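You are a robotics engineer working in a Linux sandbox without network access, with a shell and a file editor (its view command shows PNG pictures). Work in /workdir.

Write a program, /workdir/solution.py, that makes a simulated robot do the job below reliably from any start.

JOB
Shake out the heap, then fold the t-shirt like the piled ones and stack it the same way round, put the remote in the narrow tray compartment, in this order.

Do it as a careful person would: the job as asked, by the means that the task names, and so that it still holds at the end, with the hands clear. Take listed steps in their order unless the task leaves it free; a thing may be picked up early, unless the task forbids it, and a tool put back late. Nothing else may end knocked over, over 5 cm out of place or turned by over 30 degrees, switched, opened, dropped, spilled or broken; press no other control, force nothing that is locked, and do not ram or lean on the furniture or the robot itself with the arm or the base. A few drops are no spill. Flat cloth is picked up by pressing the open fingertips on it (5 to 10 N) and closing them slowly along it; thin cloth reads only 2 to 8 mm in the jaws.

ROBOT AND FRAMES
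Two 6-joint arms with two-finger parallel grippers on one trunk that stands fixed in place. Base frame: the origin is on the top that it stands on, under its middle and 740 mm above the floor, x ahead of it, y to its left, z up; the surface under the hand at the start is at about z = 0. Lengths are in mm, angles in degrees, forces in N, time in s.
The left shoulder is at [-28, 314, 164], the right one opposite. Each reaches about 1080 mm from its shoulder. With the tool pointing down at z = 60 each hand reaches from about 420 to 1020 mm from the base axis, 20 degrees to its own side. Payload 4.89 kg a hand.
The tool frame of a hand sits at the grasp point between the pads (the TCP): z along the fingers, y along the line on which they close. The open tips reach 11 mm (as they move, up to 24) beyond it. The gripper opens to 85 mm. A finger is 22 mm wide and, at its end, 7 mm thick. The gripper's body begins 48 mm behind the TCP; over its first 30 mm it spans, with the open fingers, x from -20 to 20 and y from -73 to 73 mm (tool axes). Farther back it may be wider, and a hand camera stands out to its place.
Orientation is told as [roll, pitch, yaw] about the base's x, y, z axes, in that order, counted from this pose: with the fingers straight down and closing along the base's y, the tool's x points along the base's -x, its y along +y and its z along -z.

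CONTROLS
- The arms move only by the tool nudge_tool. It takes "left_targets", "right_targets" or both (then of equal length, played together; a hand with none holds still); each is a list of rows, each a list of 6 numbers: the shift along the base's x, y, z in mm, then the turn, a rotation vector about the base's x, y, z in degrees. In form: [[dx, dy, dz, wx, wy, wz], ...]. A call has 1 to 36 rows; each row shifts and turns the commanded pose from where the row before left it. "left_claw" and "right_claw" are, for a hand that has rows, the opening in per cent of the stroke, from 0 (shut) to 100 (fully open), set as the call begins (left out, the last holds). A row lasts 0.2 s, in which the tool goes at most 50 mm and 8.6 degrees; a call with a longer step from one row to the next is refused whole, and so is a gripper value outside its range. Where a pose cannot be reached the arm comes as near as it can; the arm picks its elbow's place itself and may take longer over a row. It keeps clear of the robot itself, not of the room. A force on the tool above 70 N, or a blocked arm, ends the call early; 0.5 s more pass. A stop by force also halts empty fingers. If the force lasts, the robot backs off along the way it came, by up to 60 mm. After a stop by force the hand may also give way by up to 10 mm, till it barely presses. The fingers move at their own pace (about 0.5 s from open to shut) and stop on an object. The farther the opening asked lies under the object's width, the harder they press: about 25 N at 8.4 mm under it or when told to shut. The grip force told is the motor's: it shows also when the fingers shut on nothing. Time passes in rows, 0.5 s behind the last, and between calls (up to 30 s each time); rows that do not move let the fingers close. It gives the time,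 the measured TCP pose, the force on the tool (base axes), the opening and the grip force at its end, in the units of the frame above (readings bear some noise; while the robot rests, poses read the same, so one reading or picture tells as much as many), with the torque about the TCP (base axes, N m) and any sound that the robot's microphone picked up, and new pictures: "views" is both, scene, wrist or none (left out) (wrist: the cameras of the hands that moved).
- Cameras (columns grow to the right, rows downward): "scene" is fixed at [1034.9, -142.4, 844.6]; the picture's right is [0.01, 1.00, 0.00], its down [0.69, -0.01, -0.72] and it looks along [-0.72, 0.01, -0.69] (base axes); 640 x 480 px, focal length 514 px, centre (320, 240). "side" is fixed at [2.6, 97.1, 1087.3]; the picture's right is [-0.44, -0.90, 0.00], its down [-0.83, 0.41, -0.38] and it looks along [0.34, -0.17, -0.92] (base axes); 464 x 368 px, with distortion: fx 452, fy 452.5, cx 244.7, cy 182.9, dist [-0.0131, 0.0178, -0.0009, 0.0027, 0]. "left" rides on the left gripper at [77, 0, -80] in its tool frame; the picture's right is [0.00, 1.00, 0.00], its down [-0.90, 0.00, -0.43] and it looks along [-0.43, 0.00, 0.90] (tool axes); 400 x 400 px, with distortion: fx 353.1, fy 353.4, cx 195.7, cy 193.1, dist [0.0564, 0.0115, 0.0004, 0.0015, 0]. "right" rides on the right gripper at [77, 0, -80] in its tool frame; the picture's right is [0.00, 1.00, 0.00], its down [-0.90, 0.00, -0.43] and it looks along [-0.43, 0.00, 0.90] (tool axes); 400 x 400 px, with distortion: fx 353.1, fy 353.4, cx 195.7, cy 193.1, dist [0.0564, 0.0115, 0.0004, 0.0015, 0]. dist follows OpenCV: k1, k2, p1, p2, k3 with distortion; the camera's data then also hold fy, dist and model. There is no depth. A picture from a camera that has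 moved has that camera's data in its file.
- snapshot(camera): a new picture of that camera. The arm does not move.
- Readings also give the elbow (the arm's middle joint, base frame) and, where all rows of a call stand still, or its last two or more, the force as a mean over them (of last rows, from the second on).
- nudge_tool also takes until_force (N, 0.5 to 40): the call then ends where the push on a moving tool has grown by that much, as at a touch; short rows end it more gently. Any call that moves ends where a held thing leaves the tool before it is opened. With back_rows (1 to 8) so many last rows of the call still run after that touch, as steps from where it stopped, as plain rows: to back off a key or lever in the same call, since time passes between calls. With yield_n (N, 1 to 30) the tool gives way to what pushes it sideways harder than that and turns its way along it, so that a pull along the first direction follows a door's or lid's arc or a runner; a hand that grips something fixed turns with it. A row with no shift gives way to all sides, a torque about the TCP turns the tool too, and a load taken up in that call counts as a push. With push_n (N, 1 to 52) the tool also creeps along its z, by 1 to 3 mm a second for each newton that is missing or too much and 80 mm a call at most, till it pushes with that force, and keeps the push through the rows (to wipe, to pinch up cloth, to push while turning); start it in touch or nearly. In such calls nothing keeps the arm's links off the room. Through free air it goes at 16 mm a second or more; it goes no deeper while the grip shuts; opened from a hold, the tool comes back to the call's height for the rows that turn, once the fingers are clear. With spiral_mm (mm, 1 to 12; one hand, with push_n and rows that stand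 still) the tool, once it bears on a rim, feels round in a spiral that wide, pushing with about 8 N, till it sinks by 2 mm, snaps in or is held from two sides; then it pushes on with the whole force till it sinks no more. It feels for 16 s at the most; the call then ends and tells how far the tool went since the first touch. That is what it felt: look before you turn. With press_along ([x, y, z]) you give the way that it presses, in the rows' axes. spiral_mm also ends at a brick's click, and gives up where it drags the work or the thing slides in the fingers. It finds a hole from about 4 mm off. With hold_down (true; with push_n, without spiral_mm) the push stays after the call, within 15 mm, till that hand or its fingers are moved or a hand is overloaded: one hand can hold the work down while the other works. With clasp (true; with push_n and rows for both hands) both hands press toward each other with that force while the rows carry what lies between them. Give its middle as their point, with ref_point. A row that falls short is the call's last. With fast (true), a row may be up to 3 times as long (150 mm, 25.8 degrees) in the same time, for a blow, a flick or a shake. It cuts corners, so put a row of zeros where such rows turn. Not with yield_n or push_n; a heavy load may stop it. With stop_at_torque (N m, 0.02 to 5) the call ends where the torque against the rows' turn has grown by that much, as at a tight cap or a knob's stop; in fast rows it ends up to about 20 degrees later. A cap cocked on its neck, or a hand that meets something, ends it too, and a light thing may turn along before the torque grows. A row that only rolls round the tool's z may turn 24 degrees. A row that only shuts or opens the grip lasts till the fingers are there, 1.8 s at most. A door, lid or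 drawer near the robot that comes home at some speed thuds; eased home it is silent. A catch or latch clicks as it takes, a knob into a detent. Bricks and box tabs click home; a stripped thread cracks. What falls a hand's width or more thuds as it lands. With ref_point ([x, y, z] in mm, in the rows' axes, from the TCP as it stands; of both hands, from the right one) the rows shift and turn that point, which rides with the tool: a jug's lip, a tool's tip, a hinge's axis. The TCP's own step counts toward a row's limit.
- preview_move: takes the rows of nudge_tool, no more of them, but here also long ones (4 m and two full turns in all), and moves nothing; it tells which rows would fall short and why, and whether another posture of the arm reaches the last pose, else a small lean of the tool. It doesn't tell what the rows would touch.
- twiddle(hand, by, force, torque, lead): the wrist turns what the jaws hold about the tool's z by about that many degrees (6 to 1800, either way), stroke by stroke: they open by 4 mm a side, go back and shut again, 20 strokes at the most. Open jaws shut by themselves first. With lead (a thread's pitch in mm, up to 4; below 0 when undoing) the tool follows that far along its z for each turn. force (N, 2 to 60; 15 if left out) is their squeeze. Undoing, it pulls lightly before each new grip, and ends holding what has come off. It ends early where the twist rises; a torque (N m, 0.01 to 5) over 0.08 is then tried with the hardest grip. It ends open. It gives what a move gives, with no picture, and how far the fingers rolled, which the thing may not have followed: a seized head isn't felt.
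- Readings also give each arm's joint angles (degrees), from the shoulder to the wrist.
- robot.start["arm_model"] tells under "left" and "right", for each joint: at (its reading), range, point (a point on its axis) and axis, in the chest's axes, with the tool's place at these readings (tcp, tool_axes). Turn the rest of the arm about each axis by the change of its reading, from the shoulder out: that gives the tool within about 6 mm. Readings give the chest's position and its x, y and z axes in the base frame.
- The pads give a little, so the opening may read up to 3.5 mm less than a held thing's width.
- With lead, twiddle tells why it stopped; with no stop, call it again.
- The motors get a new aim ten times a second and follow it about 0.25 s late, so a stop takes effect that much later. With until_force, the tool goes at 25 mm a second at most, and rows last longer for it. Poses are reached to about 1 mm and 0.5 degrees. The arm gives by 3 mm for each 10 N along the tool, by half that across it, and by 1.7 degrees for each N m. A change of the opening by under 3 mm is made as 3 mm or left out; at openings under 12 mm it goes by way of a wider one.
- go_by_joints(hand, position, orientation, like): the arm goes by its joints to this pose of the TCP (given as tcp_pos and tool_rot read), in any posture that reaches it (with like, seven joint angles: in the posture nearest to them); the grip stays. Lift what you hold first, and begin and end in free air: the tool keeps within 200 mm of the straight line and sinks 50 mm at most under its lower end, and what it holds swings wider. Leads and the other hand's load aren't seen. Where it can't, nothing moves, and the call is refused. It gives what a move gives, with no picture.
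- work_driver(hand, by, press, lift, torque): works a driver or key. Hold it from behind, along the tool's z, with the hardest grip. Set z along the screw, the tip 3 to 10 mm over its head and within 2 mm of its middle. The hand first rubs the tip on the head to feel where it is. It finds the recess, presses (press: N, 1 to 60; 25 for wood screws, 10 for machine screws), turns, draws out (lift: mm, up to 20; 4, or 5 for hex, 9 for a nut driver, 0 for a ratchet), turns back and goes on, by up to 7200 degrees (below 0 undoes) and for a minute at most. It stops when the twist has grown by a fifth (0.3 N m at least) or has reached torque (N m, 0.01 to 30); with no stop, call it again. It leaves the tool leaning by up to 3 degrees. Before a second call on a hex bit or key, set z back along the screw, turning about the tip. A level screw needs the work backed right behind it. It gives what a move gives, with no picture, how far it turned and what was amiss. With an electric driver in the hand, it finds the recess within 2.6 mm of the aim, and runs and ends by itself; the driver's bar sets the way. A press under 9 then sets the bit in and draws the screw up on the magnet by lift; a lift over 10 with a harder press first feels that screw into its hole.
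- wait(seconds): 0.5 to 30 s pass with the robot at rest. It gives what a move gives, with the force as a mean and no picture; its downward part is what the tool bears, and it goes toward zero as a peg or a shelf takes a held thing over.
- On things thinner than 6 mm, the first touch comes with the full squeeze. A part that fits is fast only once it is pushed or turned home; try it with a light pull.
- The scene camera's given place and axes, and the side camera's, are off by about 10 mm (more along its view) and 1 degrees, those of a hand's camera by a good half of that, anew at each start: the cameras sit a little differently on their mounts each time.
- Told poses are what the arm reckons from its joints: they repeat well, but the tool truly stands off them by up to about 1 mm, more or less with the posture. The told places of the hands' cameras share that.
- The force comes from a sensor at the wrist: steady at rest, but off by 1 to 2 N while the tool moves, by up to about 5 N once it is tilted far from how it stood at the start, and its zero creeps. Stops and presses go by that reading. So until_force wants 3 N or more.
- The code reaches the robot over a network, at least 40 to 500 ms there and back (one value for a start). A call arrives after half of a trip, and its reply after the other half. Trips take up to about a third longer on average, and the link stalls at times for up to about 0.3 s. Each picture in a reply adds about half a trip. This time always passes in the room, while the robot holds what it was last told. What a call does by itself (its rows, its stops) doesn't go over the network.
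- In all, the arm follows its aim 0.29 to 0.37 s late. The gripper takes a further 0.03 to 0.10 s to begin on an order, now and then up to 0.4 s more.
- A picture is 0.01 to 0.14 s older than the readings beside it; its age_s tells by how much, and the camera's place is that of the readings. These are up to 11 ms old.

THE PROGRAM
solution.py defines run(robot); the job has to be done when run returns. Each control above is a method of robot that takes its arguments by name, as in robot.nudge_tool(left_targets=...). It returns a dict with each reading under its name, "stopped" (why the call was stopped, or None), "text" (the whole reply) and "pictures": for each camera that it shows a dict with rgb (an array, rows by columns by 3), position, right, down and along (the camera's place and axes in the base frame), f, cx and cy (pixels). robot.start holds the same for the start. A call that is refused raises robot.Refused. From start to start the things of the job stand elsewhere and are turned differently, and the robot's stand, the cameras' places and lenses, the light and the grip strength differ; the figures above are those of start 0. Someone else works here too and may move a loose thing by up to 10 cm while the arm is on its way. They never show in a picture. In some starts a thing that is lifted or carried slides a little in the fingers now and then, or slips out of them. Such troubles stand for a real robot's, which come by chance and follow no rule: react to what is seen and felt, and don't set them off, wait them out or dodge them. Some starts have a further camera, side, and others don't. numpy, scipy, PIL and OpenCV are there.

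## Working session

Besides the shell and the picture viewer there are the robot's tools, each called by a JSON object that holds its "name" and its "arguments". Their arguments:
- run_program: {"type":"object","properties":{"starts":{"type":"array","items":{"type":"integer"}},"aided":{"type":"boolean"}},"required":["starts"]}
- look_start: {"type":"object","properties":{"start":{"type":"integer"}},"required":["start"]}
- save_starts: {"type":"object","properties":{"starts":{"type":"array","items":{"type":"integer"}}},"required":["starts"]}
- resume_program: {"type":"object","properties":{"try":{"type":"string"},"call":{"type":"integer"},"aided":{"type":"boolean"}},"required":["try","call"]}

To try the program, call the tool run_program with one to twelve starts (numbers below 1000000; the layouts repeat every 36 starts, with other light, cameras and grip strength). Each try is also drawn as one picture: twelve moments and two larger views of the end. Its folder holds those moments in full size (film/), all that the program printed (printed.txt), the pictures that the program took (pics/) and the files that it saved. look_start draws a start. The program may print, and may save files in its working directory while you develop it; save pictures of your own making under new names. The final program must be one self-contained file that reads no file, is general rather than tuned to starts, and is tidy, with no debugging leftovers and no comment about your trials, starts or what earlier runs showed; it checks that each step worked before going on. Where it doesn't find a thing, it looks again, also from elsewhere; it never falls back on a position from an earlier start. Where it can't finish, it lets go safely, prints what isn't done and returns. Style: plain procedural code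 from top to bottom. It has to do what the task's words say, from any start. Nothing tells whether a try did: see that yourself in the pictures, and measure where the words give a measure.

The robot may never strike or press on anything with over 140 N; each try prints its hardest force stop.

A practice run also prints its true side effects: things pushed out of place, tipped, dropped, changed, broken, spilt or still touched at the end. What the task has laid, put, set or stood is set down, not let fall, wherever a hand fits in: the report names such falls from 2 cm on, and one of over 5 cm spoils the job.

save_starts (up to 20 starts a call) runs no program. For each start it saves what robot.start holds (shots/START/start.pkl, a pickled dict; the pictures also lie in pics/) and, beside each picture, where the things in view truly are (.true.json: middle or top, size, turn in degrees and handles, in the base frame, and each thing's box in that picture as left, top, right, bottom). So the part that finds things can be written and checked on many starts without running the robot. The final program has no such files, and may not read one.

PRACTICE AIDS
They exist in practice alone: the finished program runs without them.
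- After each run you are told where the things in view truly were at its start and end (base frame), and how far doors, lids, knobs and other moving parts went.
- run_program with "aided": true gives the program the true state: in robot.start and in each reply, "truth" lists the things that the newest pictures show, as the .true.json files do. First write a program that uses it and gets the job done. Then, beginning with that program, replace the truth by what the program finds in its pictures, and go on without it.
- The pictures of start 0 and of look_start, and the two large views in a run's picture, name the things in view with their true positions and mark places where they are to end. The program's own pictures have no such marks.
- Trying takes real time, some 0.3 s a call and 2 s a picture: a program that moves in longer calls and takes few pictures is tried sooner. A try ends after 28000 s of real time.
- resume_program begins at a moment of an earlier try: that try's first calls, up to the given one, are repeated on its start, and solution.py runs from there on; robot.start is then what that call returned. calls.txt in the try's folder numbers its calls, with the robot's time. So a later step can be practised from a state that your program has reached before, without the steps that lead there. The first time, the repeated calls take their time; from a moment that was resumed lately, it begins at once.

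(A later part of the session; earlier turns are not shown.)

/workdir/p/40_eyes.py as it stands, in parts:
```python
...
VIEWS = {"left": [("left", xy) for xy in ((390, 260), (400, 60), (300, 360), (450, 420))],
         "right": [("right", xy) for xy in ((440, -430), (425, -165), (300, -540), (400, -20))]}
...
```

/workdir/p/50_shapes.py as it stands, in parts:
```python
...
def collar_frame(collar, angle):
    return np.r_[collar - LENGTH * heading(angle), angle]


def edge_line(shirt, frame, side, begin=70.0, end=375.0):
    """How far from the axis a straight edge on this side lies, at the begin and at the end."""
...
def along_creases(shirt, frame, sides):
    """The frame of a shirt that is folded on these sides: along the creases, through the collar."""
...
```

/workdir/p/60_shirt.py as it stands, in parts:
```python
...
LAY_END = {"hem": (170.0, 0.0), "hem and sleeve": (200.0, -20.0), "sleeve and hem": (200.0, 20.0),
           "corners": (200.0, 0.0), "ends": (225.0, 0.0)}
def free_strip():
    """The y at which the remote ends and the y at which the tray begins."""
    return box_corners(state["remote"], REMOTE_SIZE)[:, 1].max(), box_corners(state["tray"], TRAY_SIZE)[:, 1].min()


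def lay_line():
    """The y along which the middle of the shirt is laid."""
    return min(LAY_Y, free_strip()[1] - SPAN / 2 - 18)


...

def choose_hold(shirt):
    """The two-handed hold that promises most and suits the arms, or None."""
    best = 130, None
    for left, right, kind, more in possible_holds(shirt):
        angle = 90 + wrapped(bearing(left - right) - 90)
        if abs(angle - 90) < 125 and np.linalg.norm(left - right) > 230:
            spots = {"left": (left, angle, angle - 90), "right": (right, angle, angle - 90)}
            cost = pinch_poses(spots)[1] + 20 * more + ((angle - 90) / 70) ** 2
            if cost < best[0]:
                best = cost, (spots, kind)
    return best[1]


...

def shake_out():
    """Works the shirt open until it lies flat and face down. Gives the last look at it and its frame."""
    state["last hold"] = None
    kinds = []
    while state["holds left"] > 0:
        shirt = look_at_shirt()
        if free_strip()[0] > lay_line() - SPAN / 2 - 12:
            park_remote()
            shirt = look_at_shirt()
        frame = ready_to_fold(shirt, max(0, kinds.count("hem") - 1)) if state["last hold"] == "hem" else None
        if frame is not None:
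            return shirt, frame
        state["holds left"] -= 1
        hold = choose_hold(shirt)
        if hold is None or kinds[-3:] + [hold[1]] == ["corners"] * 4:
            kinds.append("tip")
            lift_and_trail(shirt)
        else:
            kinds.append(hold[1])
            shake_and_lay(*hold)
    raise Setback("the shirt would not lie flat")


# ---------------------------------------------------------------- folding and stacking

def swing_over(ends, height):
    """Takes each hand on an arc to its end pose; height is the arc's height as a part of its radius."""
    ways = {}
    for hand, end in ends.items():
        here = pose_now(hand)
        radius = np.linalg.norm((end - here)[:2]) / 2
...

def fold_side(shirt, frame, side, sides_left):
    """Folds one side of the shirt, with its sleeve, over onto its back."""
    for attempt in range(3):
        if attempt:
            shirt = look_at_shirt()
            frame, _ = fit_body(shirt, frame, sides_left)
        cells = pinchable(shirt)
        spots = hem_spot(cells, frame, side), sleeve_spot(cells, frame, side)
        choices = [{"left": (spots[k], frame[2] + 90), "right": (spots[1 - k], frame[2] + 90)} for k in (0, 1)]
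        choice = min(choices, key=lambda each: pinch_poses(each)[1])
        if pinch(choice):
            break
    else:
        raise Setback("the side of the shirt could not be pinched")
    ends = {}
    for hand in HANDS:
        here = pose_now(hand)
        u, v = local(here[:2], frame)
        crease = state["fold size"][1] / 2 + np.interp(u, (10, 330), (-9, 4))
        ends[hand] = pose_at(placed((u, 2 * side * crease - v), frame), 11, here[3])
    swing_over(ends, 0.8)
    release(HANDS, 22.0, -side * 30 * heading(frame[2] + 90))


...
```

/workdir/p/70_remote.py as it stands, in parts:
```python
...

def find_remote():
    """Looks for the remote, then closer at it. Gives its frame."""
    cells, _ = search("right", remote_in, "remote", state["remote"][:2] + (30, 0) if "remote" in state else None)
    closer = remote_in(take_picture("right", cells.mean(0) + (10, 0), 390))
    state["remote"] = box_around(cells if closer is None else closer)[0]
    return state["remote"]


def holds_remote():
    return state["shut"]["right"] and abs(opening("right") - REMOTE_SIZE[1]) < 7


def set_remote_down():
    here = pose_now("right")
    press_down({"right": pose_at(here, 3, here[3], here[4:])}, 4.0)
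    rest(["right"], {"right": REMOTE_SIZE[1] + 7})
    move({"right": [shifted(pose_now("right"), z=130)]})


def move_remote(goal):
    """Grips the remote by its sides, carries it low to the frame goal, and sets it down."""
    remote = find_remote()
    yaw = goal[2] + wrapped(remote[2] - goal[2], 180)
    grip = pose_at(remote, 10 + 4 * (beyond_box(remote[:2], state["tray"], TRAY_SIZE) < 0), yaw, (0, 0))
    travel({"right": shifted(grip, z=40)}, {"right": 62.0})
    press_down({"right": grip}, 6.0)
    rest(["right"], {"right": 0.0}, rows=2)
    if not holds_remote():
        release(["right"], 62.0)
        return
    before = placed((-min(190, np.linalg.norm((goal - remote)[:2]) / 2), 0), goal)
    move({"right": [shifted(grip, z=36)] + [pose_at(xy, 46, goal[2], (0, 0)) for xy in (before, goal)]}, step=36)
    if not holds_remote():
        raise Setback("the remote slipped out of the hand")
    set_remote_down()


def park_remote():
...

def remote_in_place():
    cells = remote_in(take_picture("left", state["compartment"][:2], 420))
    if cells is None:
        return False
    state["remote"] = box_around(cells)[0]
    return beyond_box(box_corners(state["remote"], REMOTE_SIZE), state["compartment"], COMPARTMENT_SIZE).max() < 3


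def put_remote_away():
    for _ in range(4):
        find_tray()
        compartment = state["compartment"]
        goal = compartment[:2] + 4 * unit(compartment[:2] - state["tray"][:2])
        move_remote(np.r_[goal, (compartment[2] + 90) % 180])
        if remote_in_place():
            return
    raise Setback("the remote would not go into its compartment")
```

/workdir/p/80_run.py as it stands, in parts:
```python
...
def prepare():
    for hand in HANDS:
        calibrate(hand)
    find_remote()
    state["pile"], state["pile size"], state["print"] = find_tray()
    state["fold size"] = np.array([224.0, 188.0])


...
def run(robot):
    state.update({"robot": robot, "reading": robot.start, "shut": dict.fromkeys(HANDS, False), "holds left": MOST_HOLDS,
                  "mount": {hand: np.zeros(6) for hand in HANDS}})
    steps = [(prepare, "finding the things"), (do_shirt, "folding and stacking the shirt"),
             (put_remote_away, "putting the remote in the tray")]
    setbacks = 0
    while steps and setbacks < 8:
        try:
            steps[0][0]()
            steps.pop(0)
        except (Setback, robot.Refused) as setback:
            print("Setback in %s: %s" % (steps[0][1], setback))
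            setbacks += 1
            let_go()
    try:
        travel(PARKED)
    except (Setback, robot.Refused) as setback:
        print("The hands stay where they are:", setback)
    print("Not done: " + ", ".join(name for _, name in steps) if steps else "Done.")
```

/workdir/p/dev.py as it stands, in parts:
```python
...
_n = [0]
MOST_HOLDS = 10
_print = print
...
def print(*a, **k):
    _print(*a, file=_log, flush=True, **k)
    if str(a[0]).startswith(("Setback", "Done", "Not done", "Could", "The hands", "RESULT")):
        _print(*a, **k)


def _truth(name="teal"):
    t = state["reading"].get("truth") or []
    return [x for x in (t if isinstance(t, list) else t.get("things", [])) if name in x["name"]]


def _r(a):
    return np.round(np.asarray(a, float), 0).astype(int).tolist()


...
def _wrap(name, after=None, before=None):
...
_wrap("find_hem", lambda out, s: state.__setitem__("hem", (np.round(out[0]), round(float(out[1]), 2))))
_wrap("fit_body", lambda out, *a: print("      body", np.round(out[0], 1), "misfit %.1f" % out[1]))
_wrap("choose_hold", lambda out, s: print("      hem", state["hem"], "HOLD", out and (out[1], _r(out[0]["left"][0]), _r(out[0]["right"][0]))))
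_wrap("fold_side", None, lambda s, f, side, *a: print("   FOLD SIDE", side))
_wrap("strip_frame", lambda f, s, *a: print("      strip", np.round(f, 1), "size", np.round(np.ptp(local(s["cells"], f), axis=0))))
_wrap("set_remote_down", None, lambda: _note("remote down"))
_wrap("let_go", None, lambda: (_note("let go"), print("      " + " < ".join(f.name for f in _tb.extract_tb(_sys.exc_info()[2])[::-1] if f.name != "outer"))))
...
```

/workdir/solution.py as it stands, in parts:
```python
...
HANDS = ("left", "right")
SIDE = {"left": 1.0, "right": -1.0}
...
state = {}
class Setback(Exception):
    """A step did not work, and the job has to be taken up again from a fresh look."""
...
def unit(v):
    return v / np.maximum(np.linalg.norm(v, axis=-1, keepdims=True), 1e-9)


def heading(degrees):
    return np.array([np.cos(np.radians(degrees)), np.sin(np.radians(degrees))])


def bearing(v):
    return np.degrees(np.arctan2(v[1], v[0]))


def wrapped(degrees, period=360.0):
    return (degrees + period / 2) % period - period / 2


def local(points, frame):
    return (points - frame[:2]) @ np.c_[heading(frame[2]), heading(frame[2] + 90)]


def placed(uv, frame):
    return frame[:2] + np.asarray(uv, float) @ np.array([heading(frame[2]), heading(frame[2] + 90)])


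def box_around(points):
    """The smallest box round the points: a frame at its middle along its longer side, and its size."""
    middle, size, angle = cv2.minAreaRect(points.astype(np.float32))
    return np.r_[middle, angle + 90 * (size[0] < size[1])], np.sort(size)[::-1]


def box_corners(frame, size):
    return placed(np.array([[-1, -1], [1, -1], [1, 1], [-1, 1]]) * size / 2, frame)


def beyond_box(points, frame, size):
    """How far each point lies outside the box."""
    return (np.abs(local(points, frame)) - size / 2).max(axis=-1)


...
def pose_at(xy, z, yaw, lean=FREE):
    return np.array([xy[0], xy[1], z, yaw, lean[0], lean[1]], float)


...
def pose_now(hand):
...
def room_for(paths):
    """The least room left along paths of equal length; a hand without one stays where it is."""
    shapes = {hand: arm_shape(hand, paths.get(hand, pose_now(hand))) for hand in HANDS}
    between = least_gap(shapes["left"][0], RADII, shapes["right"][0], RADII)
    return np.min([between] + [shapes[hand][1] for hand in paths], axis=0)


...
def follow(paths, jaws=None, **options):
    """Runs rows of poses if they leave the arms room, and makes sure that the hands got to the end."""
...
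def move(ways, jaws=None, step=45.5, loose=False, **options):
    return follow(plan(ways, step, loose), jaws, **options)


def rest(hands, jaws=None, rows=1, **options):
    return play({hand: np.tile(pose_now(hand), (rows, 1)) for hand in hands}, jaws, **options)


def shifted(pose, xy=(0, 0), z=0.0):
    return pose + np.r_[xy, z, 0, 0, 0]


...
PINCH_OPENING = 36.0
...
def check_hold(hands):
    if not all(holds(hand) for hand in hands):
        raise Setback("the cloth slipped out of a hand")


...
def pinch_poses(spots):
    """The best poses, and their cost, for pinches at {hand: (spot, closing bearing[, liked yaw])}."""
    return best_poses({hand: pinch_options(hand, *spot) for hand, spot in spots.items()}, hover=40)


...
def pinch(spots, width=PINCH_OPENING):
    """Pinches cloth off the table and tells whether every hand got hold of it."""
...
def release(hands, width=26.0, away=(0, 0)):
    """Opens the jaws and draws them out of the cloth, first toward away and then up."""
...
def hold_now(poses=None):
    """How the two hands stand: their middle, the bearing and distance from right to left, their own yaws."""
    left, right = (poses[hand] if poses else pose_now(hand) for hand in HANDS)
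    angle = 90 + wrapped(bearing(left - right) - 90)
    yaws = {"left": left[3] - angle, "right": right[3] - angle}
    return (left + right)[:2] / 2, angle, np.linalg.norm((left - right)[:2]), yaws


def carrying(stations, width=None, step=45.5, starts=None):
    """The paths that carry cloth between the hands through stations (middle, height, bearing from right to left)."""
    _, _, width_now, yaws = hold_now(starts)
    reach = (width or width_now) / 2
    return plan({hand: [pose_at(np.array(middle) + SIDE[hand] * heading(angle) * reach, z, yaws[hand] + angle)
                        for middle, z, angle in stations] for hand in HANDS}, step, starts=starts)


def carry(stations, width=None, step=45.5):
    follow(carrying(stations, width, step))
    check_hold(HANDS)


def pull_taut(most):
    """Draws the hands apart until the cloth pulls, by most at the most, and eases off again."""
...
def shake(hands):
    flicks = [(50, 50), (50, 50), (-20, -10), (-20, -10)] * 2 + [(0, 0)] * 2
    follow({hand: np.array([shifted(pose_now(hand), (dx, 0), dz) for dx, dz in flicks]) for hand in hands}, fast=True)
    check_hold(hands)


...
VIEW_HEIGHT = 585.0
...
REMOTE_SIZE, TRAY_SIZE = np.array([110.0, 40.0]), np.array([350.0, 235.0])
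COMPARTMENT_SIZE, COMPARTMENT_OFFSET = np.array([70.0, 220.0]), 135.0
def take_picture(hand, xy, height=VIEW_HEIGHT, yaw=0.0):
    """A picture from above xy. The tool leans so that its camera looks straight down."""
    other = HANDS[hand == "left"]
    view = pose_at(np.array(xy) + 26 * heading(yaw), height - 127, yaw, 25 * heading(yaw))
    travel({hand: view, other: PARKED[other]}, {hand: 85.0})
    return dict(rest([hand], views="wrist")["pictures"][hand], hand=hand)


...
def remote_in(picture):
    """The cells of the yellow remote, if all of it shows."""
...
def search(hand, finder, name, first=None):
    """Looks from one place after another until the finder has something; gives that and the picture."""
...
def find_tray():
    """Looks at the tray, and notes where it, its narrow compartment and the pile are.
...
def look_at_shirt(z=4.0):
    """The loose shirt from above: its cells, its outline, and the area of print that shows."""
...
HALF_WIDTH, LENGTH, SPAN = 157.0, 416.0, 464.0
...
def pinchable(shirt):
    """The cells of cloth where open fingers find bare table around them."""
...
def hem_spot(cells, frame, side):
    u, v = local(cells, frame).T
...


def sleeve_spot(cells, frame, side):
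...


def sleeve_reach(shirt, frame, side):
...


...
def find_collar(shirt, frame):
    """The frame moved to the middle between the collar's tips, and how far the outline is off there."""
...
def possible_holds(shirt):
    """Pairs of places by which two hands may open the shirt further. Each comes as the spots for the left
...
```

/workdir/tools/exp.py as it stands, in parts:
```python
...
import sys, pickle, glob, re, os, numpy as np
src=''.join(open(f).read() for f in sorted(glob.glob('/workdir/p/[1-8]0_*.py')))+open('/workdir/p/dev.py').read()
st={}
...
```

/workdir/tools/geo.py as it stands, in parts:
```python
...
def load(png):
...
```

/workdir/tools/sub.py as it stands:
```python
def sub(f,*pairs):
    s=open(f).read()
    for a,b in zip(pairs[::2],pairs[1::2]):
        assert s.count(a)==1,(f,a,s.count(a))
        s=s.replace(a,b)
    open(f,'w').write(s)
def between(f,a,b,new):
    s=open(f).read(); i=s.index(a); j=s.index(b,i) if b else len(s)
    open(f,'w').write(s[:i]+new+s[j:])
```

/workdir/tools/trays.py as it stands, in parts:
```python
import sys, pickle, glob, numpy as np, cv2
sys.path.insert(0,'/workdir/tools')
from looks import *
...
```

```bash
cd /workdir && cat > /tmp/ed3.py <<'EOF'
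import sys; sys.path.insert(0,'/workdir/tools')
from sub import *
f='p/60_shirt.py'
between(f,'def choose_hold','def shake_out','''def hang_line(kind, width):
    """The y at which the middle between the hands hangs, clear of the tray."""
    return min(lay_line() + LAY_END[kind][1], free_strip()[1] - width / 2 - 40)


def lifting(kind, starts=None):
    """The paths that take the shirt up from a two-handed hold until it hangs square to the table."""
    middle, angle, width, _ = hold_now(starts)
    aloft = np.array([450, hang_line(kind, width)])
    return carrying([(0.8 * middle + 0.2 * aloft, 180, angle + (90 - angle) * 0.1),
                     (0.3 * middle + 0.7 * aloft, 430, angle + (90 - angle) * 0.55), (aloft, 450, 90)],
                    width - 12, starts=starts)


def choose_hold(shirt):
    """The two-handed hold that promises most and suits the arms, or None."""
    rated = []
    for left, right, kind, more in possible_holds(shirt):
        angle = 90 + wrapped(bearing(left - right) - 90)
        if abs(angle - 90) < 125 and np.linalg.norm(left - right) > 230:
            spots = {"left": (left, angle, angle - 90), "right": (right, angle, angle - 90)}
            poses, cost = pinch_poses(spots)
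            rated.append((cost + 20 * more + ((angle - 90) / 70) ** 2, spots, kind, poses))
    for cost, spots, kind, poses in sorted(rated, key=lambda each: each[0])[:4]:
        if cost < 130 and room_for(lifting(kind, poses)).min() > 18:
            return spots, kind
    return None


def shake_and_lay(spots, kind):
    """Takes the shirt up in both hands, shakes it, and draws it flat over the table's front edge."""
    if not pinch(spots):
        return
    follow(lifting(kind))
    check_hold(HANDS)
    pull_taut(50 if kind == "hem" else min(150, 548 - hold_now()[2]))
    shake(HANDS)
    end, y = LAY_END[kind][0], hang_line(kind, hold_now()[2])
    carry([((x, y), z, 90) for x, z in ((600, 405), (560, 305), (end + 200, 146), (end + 55, 22), (end, 7))])
    release(HANDS, 30.0, (-10, 0))
    state["last hold"] = kind


''')
between(f,'def fold_side',None,'''def fold_side(shirt, frame, side, crease):
    """Folds one side of the shirt, with its sleeve, over onto its back. The crease is that far from its axis."""
    for attempt in range(3):
        if attempt:
            shirt = look_at_shirt()
            frame = collar_frame(find_collar(shirt, frame), frame[2])
        cells = pinchable(shirt)
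        spots = hem_spot(cells, frame, side), sleeve_spot(cells, frame, side)
        choices = [{"left": (spots[k], frame[2] + 90), "right": (spots[1 - k], frame[2] + 90)} for k in (0, 1)]
        if pinch(min(choices, key=lambda each: pinch_poses(each)[1])):
            break
    else:
        raise Setback("the side of the shirt could not be pinched")
    ends = {}
    for hand in HANDS:
        here = pose_now(hand)
        u, v = local(here[:2], frame)
        mirror = crease + np.interp(u, (10, 320), SIDE_ALLOWANCE)
        ends[hand] = pose_at(placed((u, 2 * side * mirror - v), frame), 11, here[3])
    swing_over(ends, 0.8)
    release(HANDS, 22.0, -side * 30 * heading(frame[2] + 90))


def fold_sides(shirt, frame):
    """Folds the flat shirt into a strip as wide as the pile. Gives a look at the strip and its frame."""
    half = state["fold size"][1] / 2
    fold_side(shirt, frame, 1, half)
    shirt = look_at_shirt()
    frame = along_creases(shirt, frame, (1,))
    first = edge_line(shirt, frame, 1)[1]
    if abs(first - half) > 26:
        raise Setback("the first side did not fold where it should")
    fold_side(shirt, frame, -1, half + 0.3 * (half - first))
    shirt = look_at_shirt(10.0)
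    frame = along_creases(shirt, frame, (1, -1))
    left, right = (edge_line(shirt, frame, side, 200, 375).mean() for side in (1, -1))
    if abs(left + right - 2 * half) > 30 or abs(left - right) > 36:
        raise Setback("the second side did not fold where it should")
    return shirt, frame


def end_spots(shirt, frame, inset):
    """Two places to pinch at the end opposite the collar, so far inside that end."""
    u, v = local(shirt["cells"], frame).T
    across = v[u < u.min() + 70]
    spots = {}
    for hand in HANDS:
        aside = (across.max() + across.min()) / 2 + SIDE[hand] * max(55, np.ptp(across) / 2 - 24)
        spots[hand] = placed((np.min(u, where=np.abs(v - aside) < 8, initial=u.min() + 70) + inset, aside), frame)
    return spots


def pinch_end(shirt, frame, inset, width):
    """Pinches the folded shirt with both hands at the end opposite its collar."""
    for attempt in range(3):
        spots = end_spots(look_at_shirt(10.0) if attempt else shirt, frame, inset)
        if pinch({hand: (spots[hand], frame[2], frame[2] - SIDE[hand] * 90) for hand in HANDS}, width):
            return
    raise Setback("the end of the shirt could not be pinched")


def fold_across(shirt, frame):
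    """Folds the hem end of the strip over toward the collar."""
    pinch_end(shirt, frame, 13, PINCH_OPENING)
    mirror = LENGTH - state["fold size"][0] - END_ALLOWANCE
    ends = {}
    for hand in HANDS:
        here = pose_now(hand)
        u, v = local(here[:2], frame)
        lean = placed((45, SIDE[hand] * 18), frame) - frame[:2]
        ends[hand] = pose_at(placed((2 * mirror - u, v), frame), 28, here[3], lean)
    swing_over(ends, 0.8)
    rest(HANDS, dict.fromkeys(HANDS, 22.0))
    move({hand: [shifted(pose_now(hand), 30 * heading(frame[2]), 2)] for hand in HANDS})
    release(HANDS, 22.0, 25 * heading(frame[2]))


def folded_frame(shirt, frame):
    """The frame of the folded shirt, if that has about the size of those on the pile."""
    for _ in range(2):
        left, right = (edge_line(shirt, frame, side, 215, 375) for side in (1, -1))
        frame = collar_frame(find_collar(shirt, frame), frame[2] + np.degrees(np.arctan(np.diff(left - right)[0] / 320)))
    if np.abs(np.ptp(local(shirt["outline"], frame), axis=0) - state["fold size"]).max() > 30:
        raise Setback("the folded shirt has not the size of those on the pile")
    return frame


def stack(frame):
    """Lifts the folded shirt by its fold and lays it on the pile, collar first, so that it turns face up."""
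    state["pile"], state["pile size"], state["print"] = find_tray()
    pile = state["pile"]
    shirt = look_at_shirt(12.0)
    frame = folded_frame(shirt, frame)
    pinch_end(shirt, frame, 14, 46.0)
    middle, angle, width, _ = hold_now()
    ahead = heading(frame[2])
    across_pile = pile[2] + 90 + wrapped(angle - frame[2] - 90)
    carry([(middle + 50 * ahead, 126, angle), (middle + 130 * ahead, 226, angle), (middle + 130 * ahead + (0, 30), 290, angle),
           (placed((20, -120), pile), 300, across_pile), (placed((-112, 0), pile), 284, across_pile)], width + 4)
    end = state["fold size"][0] / 2 - 28
    carry([(placed((u, 0), pile), z, across_pile) for u, z in ((-88, 225), (-8, 158), (end - 26, 92), (end, 58))], step=36)
    release(HANDS, 30.0, 8 * heading(pile[2]))


def fold_and_stack(shirt, frame):
    shirt, frame = fold_sides(shirt, frame)
    fold_across(shirt, frame)
    stack(frame)


''')
sub(f,'''# ---------------------------------------------------------------- folding and stacking

''','''# ---------------------------------------------------------------- folding and stacking
# A fold comes out nearer to the hands' goal than a mirror line would: the allowances make up for that.

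SIDE_ALLOWANCE, END_ALLOWANCE = (7.0, 17.0), 17.0


''')
f='p/70_remote.py'
between(f,'def find_remote','def holds_remote','''def view_of(xy, height=VIEW_HEIGHT):
    return "left" if xy[1] > 0 else "right", xy, height


def find_remote():
    """Looks for the remote, then closer at it. Gives its frame."""
    known = [view_of(np.minimum(state["remote"][:2] + (30, 0), 460))] if "remote" in state else []
    cells, _ = search(known + VIEWS["right"] + VIEWS["left"], remote_in, "remote")
    picture = take_picture(*view_of(cells.mean(0) + (10, 0), 390))
    closer = None if picture is None else remote_in(picture)
    state["remote"] = box_around(cells if closer is None else closer)[0]
    return state["remote"]


''')
between(f,'def remote_in_place',None,'''def remote_in_place():
    return beyond_box(box_corners(find_remote(), REMOTE_SIZE), state["compartment"], COMPARTMENT_SIZE).max() < 3


def put_remote_away():
    for _ in range(4):
        find_tray()
        compartment = state["compartment"]
        goal = compartment[:2] + 1.5 * unit(compartment[:2] - state["tray"][:2])
        move_remote(np.r_[goal, (compartment[2] + 90) % 180])
        if remote_in_place():
            return
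    raise Setback("the remote would not go into its compartment")


''')
sub(f,'''        raise Setback("the remote slipped out of the hand")
    set_remote_down()
''','''        raise Setback("the remote slipped out of the hand")
    set_remote_down()
    state["remote"] = goal
''')
f='p/80_run.py'
sub(f,'state["fold size"] = np.array([224.0, 188.0])','state["fold size"] = state["pile size"]',
'while steps and setbacks < 8:','while steps and setbacks < 12 and state["holds left"] >= 0:')
sub('p/60_shirt.py','''    while state["holds left"] > 0:
''','''    while True:
''','''        state["holds left"] -= 1
''','''        state["holds left"] -= 1
        if state["holds left"] < 0:
            raise Setback("the shirt would not lie flat")
''','''            shake_and_lay(*hold)
    raise Setback("the shirt would not lie flat")
''','''            shake_and_lay(*hold)
''')
f='p/dev.py'
sub(f,'MOST_HOLDS = 10','MOST_HOLDS = 9',
'''_wrap("fit_body", lambda out, *a: print("      body", np.round(out[0], 1), "misfit %.1f" % out[1]))
''','''_neck = lambda f: [_r(local(np.array(t["neck"][:2]), f)) for t in _truth()[:1]]
_wrap("along_seams", lambda f, s, *a: print("      SEAMS", np.round(f, 1), "misfit %.1f" % np.percentile(cKDTree(s["outline"]).query(placed(EDGES, f))[0], 88), "hem", [_r(local(hem_spot(pinchable(s), f, q), f)) for q in (1, -1)], "sleeves", [_r(sleeve_reach(s, f, q)) for q in (1, -1)], "neck", _neck(f)))
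_wrap("along_creases", lambda f, s, _, sides: print("      CREASES", np.round(f, 1), [_r(edge_line(s, f, q)) for q in sides], "end", _r(local(s["outline"], f)[:, 0].min()), "neck", _neck(f)))
_wrap("folded_frame", lambda f, s, *a: print("      BUNDLE", np.round(f, 1), "size", _r(np.ptp(local(s["outline"], f), axis=0)), [_r(edge_line(s, f, q, 215, 375)) for q in (1, -1)], "neck", _neck(f)))
''','''_wrap("strip_frame", lambda f, s, *a: print("      strip", np.round(f, 1), "size", np.round(np.ptp(local(s["cells"], f), axis=0))))
''','')
EOF
python3 /tmp/ed3.py && ./mk.sh && python3 -c "import ast;ast.parse(open('solution.py').read())" && python3 -m pyflakes solution.py 2>&1 | head; cat tools/mock.py; cat tools/trays.py; grep -n "true\|TRAY" runs/013_start0/printed.txt
```

```text
python3.13: No module named pyflakes
"""Mock run: kinematic robot + pictures composed from saved views."""
import sys,os,time; sys.path.insert(0,'/workdir/tools')
import dry, geo, numpy as np, cv2
from scipy.spatial.transform import Rotation
G=dry.G
def sample(p,P):
    uv=np.nan_to_num(geo.project(p,P),nan=-9).astype(np.float32)
    return cv2.remap(p['rgb'],uv[...,0],uv[...,1],cv2.INTER_LINEAR)
R='/workdir/runs/'
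TR=geo.load(R+'003_start0/pics/001_left.png'); RE=geo.load(R+'012_start0/pics/103_right.png')
class Mock(dry.Robot):
    def __init__(s,start,states):
        s.states=[geo.load(R+f) for f in states]; s.k=0; s.rem=np.array([0.,0,0]); s.mount={'left':np.array([3,-4,2,.4,-.3,.5]),'right':np.array([-4,3,-3,-.5,.4,.3])}; s.grip=None
        super().__init__(start,lim=20)
    def render(s,h):
        _,_,p,Rt=G['arm_chain'](h,s.q[h])
        ax=Rt@np.array([[0,1,0],[-0.9026,0,-0.4305],[-0.4305,0,0.9026]]).T; pos=p+Rt@[77,0,-80]
        pic=dict(position=pos,right=ax[:,0],down=ax[:,1],along=ax[:,2],f=353.,fy=353.,cx=200.,cy=200.,dist=np.zeros(5))
        m=s.mount[h]; pos=pos+ax@m[:3]; ax=ax@Rotation.from_rotvec(m[3:],degrees=True).as_matrix()
        c,r=np.meshgrid(np.arange(400),np.arange(400)); d=np.dstack([(c-200)/353,(r-200)/353,np.ones((400,400))])@ax.T
        at=lambda z: pos+d*((z-pos[2])/d[...,2:])
        im=np.zeros((400,400,3),np.uint8)+np.uint8([175,148,118]); im[at(0)[...,0]>550]=60
        P=at(24); t=sample(TR,P); k=(abs(P[...,0]-339)<190)&(abs(P[...,1]-265)<135); im[k]=t[k]
        teal=lambda t:(t[...,1].astype(float)-t[...,0])/(t[...,1].astype(float)+t[...,0]+20)>.1
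        def fill(k):
            cs=cv2.findContours(k.astype(np.uint8),0,1)[0]
            return cv2.drawContours(np.zeros((400,400),np.uint8),[max(cs,key=cv2.contourArea)],-1,1,-1)>0 if cs else k
        t=sample(TR,at(46)); k=fill(teal(t)); im[k]=t[k]
        P=at(12.5); P0=P.copy(); a=np.radians(-s.rem[2]); c0=np.array([447,-530.])
        P0[...,:2]=(P[...,:2]-c0-s.rem[:2])@np.array([[np.cos(a),np.sin(a)],[-np.sin(a),np.cos(a)]])+c0
        t=sample(RE,P0); k=fill(t[...,2]<.45*t[...,0]); im[k]=t[k]
        if s.k<len(s.states):
            P=at(4); t=sample(s.states[s.k],P); k=fill(teal(t)&(P[...,1]<120)&(t[...,2]<1.3*t[...,1])); im[k]=t[k]
        pic['rgb']=im; return pic
    def nudge_tool(s,**a):
        r=super().nudge_tool(**a); p=np.array(r['right_tcp_pos'])
        if a.get('right_claw')==0 and np.linalg.norm(p[:2]-[447,-530]-s.rem[:2])<15 and p[2]<45: s.grip=(p,r['right_tool_rot'][2],s.rem.copy())
        elif a.get('right_claw'): s.grip=None
        if s.grip: r['right_opening']=39.; s.rem=s.grip[2]+np.r_[(p-s.grip[0])[:2],r['right_tool_rot'][2]-s.grip[1]]
        r['pictures']={h:s.render(h) for h in('left','right') if a.get('views') and a.get(h+'_targets')}
        return r
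if __name__=='__main__':
    os.makedirs('/tmp/mock',exist_ok=True); os.chdir('/tmp/mock')
    M={}; exec(compile(open('/workdir/solution.py').read(),'solution','exec'),M)
    r=Mock(int(sys.argv[1]),['003_start0/pics/001_right.png','005_start0/pics/026_right.png','006_start0/pics/038_right.png','010_start0/pics/055_right.png','010_start0/pics/064_right.png','010_start0/pics/073_right.png','011_start0/pics/088_right.png'])
    inner=M['release']
    def rel(*a,**k): inner(*a,**k); r.k+=1
    M['release']=rel
    M['run'](r)
import sys, pickle, glob, numpy as np, cv2
sys.path.insert(0,'/workdir/tools')
from looks import *
ims=[];lab=[]
for f in sys.argv[4:]:
    d=pickle.load(open(f,'rb')); d['truth']=[t for t in d['truth'] if 'own_corners' in t and t['centre'][1]>100][:1]
    c=d['state']['tray']
    ims.append(rect(d,60,c[0]-210,c[0]+210,c[1]-160,c[1]+160,0.7)); lab.append(f.split('runs/')[-1].replace('_start','s').replace('.pkl',''))
mont(ims,sys.argv[1],int(sys.argv[3]),int(sys.argv[2]),lab)
8:   TRAY c=34 pile [306.7 270.6  -1.7] [227. 186.] print [347. 268.] tray [338.6 266.6  -3.2] comp [473.4 259.   -3.2]
9:      true [('narrow', [474.0, 258.0, 4.0], 87.0)] []
75:   TRAY c=138 pile [306.7 270.5  -1.8] [226. 186.] print [348. 268.] tray [338.7 267.5  -3.3] comp [473.5 259.8  -3.3]
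76:      true [('narrow', [474.0, 258.0, 4.0], 87.0)] []
83:   TRAY c=153 pile [306. 278.   0.] [240. 196.] print [339. 268.] tray [339.1 266.9  -3. ] comp [473.9 259.9  -3. ]
84:      true [('narrow', [474.0, 258.0, 4.0], 87.0)] [([327.0, 274.0, 63.0], [[416.0, 195.0, 68.0], [421.0, 347.0, 65.0], [220.0, 367.0, 49.0], [228.0, 183.0, 47.0]], [209.0, 277.0, 47.0])]
```

```bash
cd /workdir && cat tools/geo.py | head -40 && python3 - <<'EOF'
import sys; sys.path.insert(0,'/workdir/tools')
from sub import *
sub('tools/mock.py',"s.states=[geo.load(R+f) for f in states]","s.states=[__import__('pickle').load(open(R+f,'rb'))['picture'] for f in states]",
"['003_start0/pics/001_right.png','005_start0/pics/026_right.png','006_start0/pics/038_right.png','010_start0/pics/055_right.png','010_start0/pics/064_right.png','010_start0/pics/073_right.png','011_start0/pics/088_right.png']",
"['013_start%s.pkl'%f for f in sys.argv[2:] or ['0/look01','0/look03','0/look05','2/look06','2/look07','2/look08','2/look09']]")
EOF
time python3 tools/mock.py 0 2>&1 | tail -30; cut -c1-230 /tmp/mock/log.txt | tail -70
```

```text
import numpy as np, cv2, json, pickle
def project(p, P):
    P=np.asarray(P,float); d=P-np.asarray(p['position'],float)
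    x=d@np.asarray(p['right'],float); y=d@np.asarray(p['down'],float); z=d@np.asarray(p['along'],float)
    z=np.where(z<1,np.nan,z)
    x=x/z;y=y/z
    if p.get('dist') is not None:
        k1,k2,p1,p2,k3=p['dist']; r2=x*x+y*y; rad=1+k1*r2+k2*r2**2+k3*r2**3
        x,y=x*rad+2*p1*x*y+p2*(r2+2*x*x), y*rad+p1*(r2+2*y*y)+2*p2*x*y
    return np.stack([p['cx']+p['f']*x,p['cy']+p.get('fy',p['f'])*y],-1)
def ortho(p,x0=-300,x1=800,y0=-800,y1=600,z=0,s=1.5,grid=True):
    xs=np.arange(x0,x1,s);ys=np.arange(y0,y1,s)
    X,Y=np.meshgrid(xs,ys,indexing='ij')
    uv=np.nan_to_num(project(p,np.stack([X,Y,X*0+z],-1)),nan=-9).astype(np.float32)
    im=cv2.remap(p['rgb'],uv[...,0],uv[...,1],cv2.INTER_LINEAR)[...,::-1].copy()
    if grid:
        for x in range(int(np.ceil(x0/100))*100,x1,100):
            r=int((x-x0)/s); im[r]=(im[r]*0.6+100*0.4); cv2.putText(im,str(x),(2,r-2),0,0.4,(0,255,255),1)
        for y in range(int(np.ceil(y0/100))*100,y1,100):
            c=int((y-y0)/s); im[:,c]=(im[:,c]*0.6+100*0.4); cv2.putText(im,str(y),(c+2,im.shape[0]-4),0,0.4,(0,255,255),1)
    return im
def load(png):
    p=json.load(open(png[:-4]+'.json')); p['rgb']=cv2.imread(png)[...,::-1].copy(); return p
Setback in folding and stacking the shirt: the shirt is nowhere to be seen
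Setback in folding and stacking the shirt: the shirt is nowhere to be seen
Setback in folding and stacking the shirt: the shirt is nowhere to be seen
Setback in folding and stacking the shirt: the shirt is nowhere to be seen
Setback in folding and stacking the shirt: the shirt is nowhere to be seen
Setback in folding and stacking the shirt: the shirt is nowhere to be seen
Setback in folding and stacking the shirt: the shirt is nowhere to be seen
Setback in folding and stacking the shirt: the shirt is nowhere to be seen
Setback in folding and stacking the shirt: the shirt is nowhere to be seen
Setback in folding and stacking the shirt: the shirt is nowhere to be seen
Setback in folding and stacking the shirt: the shirt is nowhere to be seen
Setback in folding and stacking the shirt: the shirt is nowhere to be seen
Not done: folding and stacking the shirt, putting the remote in the tray
      area 109956 print 1148
      hem (array([ 480., -136.,  176.]), 1.0) HOLD ('sleeve and hem', [201, 107], [479, 4])
  pinch True     c=61 t=131 w=7 | l [201, 107, -2, 70, 0, 0] F=[0, 0, 0] o=4.0 g=25 | r [478, 4, -2, 70, 0, 0] F=[0, 0, 0] o=4.0 g=25 | 
  slack 284      c=62 t=136 w=7 | l [450, -10, 450, 0, 0, 0] F=[0, 0, 0] o=4.0 g=25 | r [450, -294, 450, 0, 0, 0] F=[0, 0, 0] o=4.0 g=25 | 
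  taut 288       c=64 t=141 w=7 | l [450, -8, 450, 0, 0, 0] F=[0, 0, 0] o=4.0 g=25 | r [450, -296, 450, 0, 0, 0] F=[0, 0, 0] o=4.0 g=25 | 
  release        c=66 t=149 w=7 | l [200, -8, 7, 0, 0, 0] F=[0, 0, 0] o=4.0 g=25 | r [200, -296, 7, 0, 33, 11] F=[0, 0, 0] o=4.0 g=25 | 
  LOOK 4         c=70 t=157 w=7 | l [450, 470, 280, -20, 0, 0] F=[0, 0, 0] o=30.0 g=0 | r [451, -165, 458, 0, 25, 0] F=[0, 0, 0] o=85.0 g=0 | 
      area 140320 print 0
      hem (array([ 180., -168.,    0.]), 1.0) HOLD ('hem', [192, -26], [186, -306])
  pinch True     c=73 t=163 w=8 | l [186, -26, 0, -1, 12, 0] F=[0, 0, 0] o=4.0 g=25 | r [180, -306, 6, -1, 45, -1] F=[0, 0, 0] o=4.0 g=25 | 
  slack 269      c=74 t=167 w=8 | l [450, -38, 450, 0, 0, 0] F=[0, 0, 0] o=4.0 g=25 | r [450, -306, 450, 0, 13, 0] F=[0, 0, 0] o=4.0 g=25 | 
  taut 273       c=76 t=171 w=8 | l [450, -36, 450, 0, 0, 0] F=[0, 0, 0] o=4.0 g=25 | r [450, -308, 450, 0, 13, 0] F=[0, 0, 0] o=4.0 g=25 | 
  release        c=78 t=179 w=8 | l [170, -36, 7, 0, 13, 0] F=[0, 0, 0] o=4.0 g=25 | r [170, -308, 7, 0, 26, 23] F=[0, 0, 0] o=4.0 g=25 | 
  LOOK 5         c=82 t=186 w=9 | l [450, 470, 280, -20, 0, 0] F=[0, 0, 0] o=30.0 g=0 | r [451, -165, 458, 0, 25, 0] F=[0, 0, 0] o=85.0 g=0 | 
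      area 104604 print 0
      hem (array([ 556., -244.,  164.]), 0.92) HOLD ('sleeve and hem', [188, -303], [483, -388])
  pinch True     c=85 t=194 w=10 | l [187, -309, 4, 74, 10, 34] F=[0, 0, 0] o=4.0 g=25 | r [481, -394, 2, 74, 7, 23] F=[0, 0, 0] o=4.0 g=25 | 
  slack 295      c=86 t=199 w=10 | l [450, -4, 450, 0, 0, 0] F=[0, 0, 0] o=4.0 g=25 | r [450, -299, 450, 0, 0, 0] F=[0, 0, 0] o=4.0 g=25 | 
  taut 299       c=88 t=204 w=10 | l [450, -2, 450, 0, 0, 0] F=[0, 0, 0] o=4.0 g=25 | r [450, -301, 450, 0, 0, 0] F=[0, 0, 0] o=4.0 g=25 | 
  release        c=90 t=212 w=10 | l [200, -2, 7, 0, 0, 0] F=[0, 0, 0] o=4.0 g=25 | r [200, -302, 7, 0, 33, 11] F=[0, 0, 0] o=4.0 g=25 | 
  LOOK 6         c=94 t=220 w=10 | l [450, 470, 280, -20, 0, 0] F=[0, 0, 0] o=30.0 g=0 | r [451, -165, 458, 0, 25, 0] F=[0, 0, 0] o=85.0 g=0 | 
      area 66308 print 0
      hem (array([416., -72., -88.]), 0.83) HOLD ('corners', [526, -102], [187, -116])
  pinch True     c=97 t=227 w=11 | l [526, -102, -2, -88, 0, 0] F=[0, 0, 0] o=4.0 g=25 | r [187, -116, -2, -88, 0, 0] F=[0, 0, 0] o=4.0 g=25 | 
  slack 327      c=98 t=232 w=11 | l [450, -8, 450, 0, 0, 0] F=[0, 0, 0] o=4.0 g=25 | r [450, -336, 450, 0, 7, 11] F=[0, 0, 0] o=4.0 g=25 | 
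  taut 331       c=100 t=237 w=11 | l [450, -6, 450, 0, 0, 0] F=[0, 0, 0] o=4.0 g=25 | r [450, -338, 450, 0, 7, 11] F=[0, 0, 0] o=4.0 g=25 | 
  release        c=102 t=245 w=12 | l [200, -6, 7, 0, 0, 0] F=[0, 0, 0] o=4.0 g=25 | r [200, -338, 7, 0, 26, 23] F=[0, 0, 0] o=4.0 g=25 | 
  LOOK 7         c=106 t=253 w=12 | l [450, 470, 280, -20, 0, 0] F=[0, 0, 0] o=30.0 g=0 | r [451, -165, 458, 0, 25, 0] F=[0, 0, 0] o=85.0 g=0 | 
      area 35172 print 0
      hem (array([512., -76., -92.]), 0.62) HOLD None
  pinch True     c=109 t=259 w=13 | l [450, 470, 280, -20, 0, 0] F=[0, 0, 0] o=30.0 g=0 | r [379, -234, -2, -47, 0, 0] F=[0, 0, 0] o=4.0 g=25 | 
  release        c=112 t=271 w=13 | l [450, 470, 280, -20, 0, 0] F=[0, 0, 0] o=30.0 g=0 | r [330, 20, 12, -47, 13, 0] F=[0, 0, 0] o=4.0 g=25 | 
Setback in folding and stacking the shirt: the shirt is nowhere to be seen
  let go         c=124 t=292 w=14 | l [450, 470, 280, -20, 0, 0] F=[0, 0, 0] o=30.0 g=0 | r [426, -20, 458, 0, 25, 0] F=[0, 0, 0] o=85.0 g=0 | 
      look_at_shirt < shake_out < do_shirt < run
Setback in folding and stacking the shirt: the shirt is nowhere to be seen
  let go         c=136 t=311 w=15 | l [450, 470, 280, -20, 0, 0] F=[0, 0, 0] o=37.0 g=0 | r [426, -20, 458, 0, 25, 0] F=[0, 0, 0] o=85.0 g=0 | 
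      look_at_shirt < shake_out < do_shirt < run
Setback in folding and stacking the shirt: the shirt is nowhere to be seen
  let go         c=148 t=329 w=15 | l [450, 470, 280, -20, 0, 0] F=[0, 0, 0] o=44.0 g=0 | r [426, -20, 458, 0, 25, 0] F=[0, 0, 0] o=85.0 g=0 | 
      look_at_shirt < shake_out < do_shirt < run
Setback in folding and stacking the shirt: the shirt is nowhere to be seen
  let go         c=160 t=348 w=16 | l [450, 470, 280, -20, 0, 0] F=[0, 0, 0] o=51.0 g=0 | r [426, -20, 458, 0, 25, 0] F=[0, 0, 0] o=85.0 g=0 | 
      look_at_shirt < shake_out < do_shirt < run
Setback in folding and stacking the shirt: the shirt is nowhere to be seen
  let go         c=172 t=367 w=17 | l [450, 470, 280, -20, 0, 0] F=[0, 0, 0] o=58.0 g=0 | r [426, -20, 458, 0, 25, 0] F=[0, 0, 0] o=85.0 g=0 | 
      look_at_shirt < shake_out < do_shirt < run
Setback in folding and stacking the shirt: the shirt is nowhere to be seen
  let go         c=184 t=386 w=18 | l [450, 470, 280, -20, 0, 0] F=[0, 0, 0] o=65.0 g=0 | r [426, -20, 458, 0, 25, 0] F=[0, 0, 0] o=85.0 g=0 | 
      look_at_shirt < shake_out < do_shirt < run
Setback in folding and stacking the shirt: the shirt is nowhere to be seen
  let go         c=196 t=405 w=18 | l [450, 470, 280, -20, 0, 0] F=[0, 0, 0] o=72.0 g=0 | r [426, -20, 458, 0, 25, 0] F=[0, 0, 0] o=85.0 g=0 | 
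      look_at_shirt < shake_out < do_shirt < run
Setback in folding and stacking the shirt: the shirt is nowhere to be seen
  let go         c=208 t=423 w=19 | l [450, 470, 280, -20, 0, 0] F=[0, 0, 0] o=79.0 g=0 | r [426, -20, 458, 0, 25, 0] F=[0, 0, 0] o=85.0 g=0 | 
      look_at_shirt < shake_out < do_shirt < run
Setback in folding and stacking the shirt: the shirt is nowhere to be seen
  let go         c=220 t=442 w=20 | l [450, 470, 280, -20, 0, 0] F=[0, 0, 0] o=85.0 g=0 | r [426, -20, 458, 0, 25, 0] F=[0, 0, 0] o=85.0 g=0 | 
      look_at_shirt < shake_out < do_shirt < run
Setback in folding and stacking the shirt: the shirt is nowhere to be seen
  let go         c=232 t=461 w=21 | l [450, 470, 280, -20, 0, 0] F=[0, 0, 0] o=85.0 g=0 | r [426, -20, 458, 0, 25, 0] F=[0, 0, 0] o=85.0 g=0 | 
      look_at_shirt < shake_out < do_shirt < run
Setback in folding and stacking the shirt: the shirt is nowhere to be seen
  let go         c=244 t=480 w=21 | l [450, 470, 280, -20, 0, 0] F=[0, 0, 0] o=85.0 g=0 | r [426, -20, 458, 0, 25, 0] F=[0, 0, 0] o=85.0 g=0 | 
      look_at_shirt < shake_out < do_shirt < run
Setback in folding and stacking the shirt: the shirt is nowhere to be seen
  let go         c=256 t=499 w=22 | l [450, 470, 280, -20, 0, 0] F=[0, 0, 0] o=85.0 g=0 | r [426, -20, 458, 0, 25, 0] F=[0, 0, 0] o=85.0 g=0 | 
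      look_at_shirt < shake_out < do_shirt < run
Not done: folding and stacking the shirt, putting the remote in the tray
  end            c=259 t=504 w=22 | l [450, 470, 280, -20, 0, 0] F=[0, 0, 0] o=85.0 g=0 | r [450, -480, 300, 40, 0, 0] F=[0, 0, 0] o=85.0 g=0 | 
real	0m22.746s
user	0m21.256s
sys	0m1.616s
```

```bash
cd /workdir && sed -i "s#'2/look06','2/look07'#'2/look06','2/look06','2/look07'#" tools/mock.py && python3 tools/mock.py 0 2>&1 | tail -5; cut -c1-230 /tmp/mock/log.txt | tail -36
```

```text
  !! call 100 {'left table': (17, array([ 190., -108.,   23.]))}
  !! call 101 {'left table': (17, array([ 190., -108.,   23.]))}
Done.
      hem (array([ 180., -168.,    0.]), 1.0) HOLD ('hem', [192, -26], [186, -306])
  pinch True     c=73 t=163 w=7 | l [186, -26, 0, -1, 12, 0] F=[0, 0, 0] o=4.0 g=25 | r [180, -306, 6, -1, 45, -1] F=[0, 0, 0] o=4.0 g=25 | 
  slack 269      c=74 t=167 w=7 | l [450, -38, 450, 0, 0, 0] F=[0, 0, 0] o=4.0 g=25 | r [450, -306, 450, 0, 13, 0] F=[0, 0, 0] o=4.0 g=25 | 
  taut 273       c=76 t=171 w=7 | l [450, -36, 450, 0, 0, 0] F=[0, 0, 0] o=4.0 g=25 | r [450, -308, 450, 0, 13, 0] F=[0, 0, 0] o=4.0 g=25 | 
  release        c=78 t=179 w=8 | l [170, -36, 7, 0, 13, 0] F=[0, 0, 0] o=4.0 g=25 | r [170, -308, 7, 0, 26, 23] F=[0, 0, 0] o=4.0 g=25 | 
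  LOOK 5         c=82 t=186 w=8 | l [450, 470, 280, -20, 0, 0] F=[0, 0, 0] o=30.0 g=0 | r [451, -165, 458, 0, 25, 0] F=[0, 0, 0] o=85.0 g=0 | 
      area 140268 print 0
      SEAMS [ 171.2 -165.5    1.9] misfit 6.3 hem [[25, 139], [11, -141]] sleeves [249, 251] neck []
   FOLD SIDE 1
  pinch True     c=85 t=193 w=8 | l [186, -26, 0, 2, 12, 0] F=[0, 0, 0] o=4.0 g=25 | r [480, 81, -2, 2, 0, 0] F=[0, 0, 0] o=4.0 g=25 | 
  release        c=86 t=197 w=9 | l [188, -107, 11, 2, 0, 0] F=[0, 0, 0] o=4.0 g=25 | r [488, -175, 11, 2, 0, 0] F=[0, 0, 0] o=4.0 g=25 | 
  LOOK 6         c=90 t=205 w=9 | l [450, 470, 280, -20, 0, 0] F=[0, 0, 0] o=22.0 g=0 | r [451, -165, 458, 0, 25, 0] F=[0, 0, 0] o=85.0 g=0 | 
      area 104612 print 0
      CREASES [ 169.8 -157.3    1.6] [[80, 83]] end 0 neck []
   FOLD SIDE -1
  pinch True     c=93 t=213 w=9 | l [181, -302, 4, -178, 35, 1] F=[0, 0, 0] o=4.0 g=25 | r [473, -389, 2, 2, 24, 1] F=[0, 0, 0] o=4.0 g=25 | 
  release        c=94 t=217 w=9 | l [178, -212, 11, -178, 7, 11] F=[0, 0, 0] o=4.0 g=25 | r [466, -128, 11, 2, 7, 11] F=[0, 0, 0] o=4.0 g=25 | 
  LOOK 7         c=98 t=226 w=10 | l [450, 470, 280, -20, 0, 0] F=[0, 0, 0] o=22.0 g=0 | r [451, -165, 458, 0, 25, 0] F=[0, 0, 0] o=85.0 g=0 | 
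      area 65140 print 0
      CREASES [ 164.1 -176.6    2.8] [[84, 87], [75, 78]] end -5 neck []
  pinch True     c=101 t=234 w=10 | l [191, -125, 6, -87, -2, 45] F=[0, 0, 0] o=4.0 g=25 | r [183, -235, 2, 93, -1, 24] F=[0, 0, 0] o=4.0 g=25 | 
  release        c=104 t=242 w=10 | l [526, -108, 30, -87, 44, 20] F=[0, 0, 0] o=22.0 g=0 | r [544, -218, 30, 93, 46, -16] F=[0, 0, 0] o=22.0 g=0 | 
   TRAY c=108 pile [303.4 271.6  -1.2] [221. 183.] print [342. 267.] tray [328.3 264.   -3.2] comp [463.1 256.5  -3.2]
      true [] []
  LOOK 8         c=110 t=253 w=11 | l [450, 470, 280, -20, 0, 0] F=[0, 0, 0] o=85.0 g=0 | r [451, -165, 458, 0, 25, 0] F=[0, 0, 0] o=85.0 g=0 | 
      area 34152 print 0
      BUNDLE [ 150.6 -166.7    1.1] size [216, 171] [[88, 86], [81, 79]] neck []
  pinch True     c=113 t=260 w=11 | l [374, -104, 0, -89, 0, 12] F=[0, 0, 0] o=4.0 g=25 | r [380, -214, 2, 91, 1, -24] F=[0, 0, 0] o=4.0 g=25 | 
  release        c=115 t=268 w=11 | l [385, 327, 58, -91, 13, 0] F=[0, 0, 0] o=4.0 g=25 | r [387, 212, 58, 89, -26, -23] F=[0, 0, 0] o=4.0 g=25 | 
   TRAY c=119 pile [303. 273.   0.] [222. 182.] print [342. 267.] tray [327.9 263.9  -3. ] comp [462.8 256.9  -3. ]
      true [] []
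   REMOTE [ 448.4 -531.5   69.4] []
  remote down    c=127 t=297 w=12 | l [450, 470, 280, -20, 0, 0] F=[0, 0, 0] o=85.0 g=0 | r [464, 257, 46, 87, 0, 0] F=[0, 0, 0] o=39.0 g=25 | 
   REMOTE [465. 257.  90.] []
Done.
  end            c=135 t=313 w=12 | l [450, 470, 280, -20, 0, 0] F=[0, 0, 0] o=85.0 g=0 | r [450, -480, 300, 40, 0, 0] F=[0, 0, 0] o=47.0 g=0 | 
```

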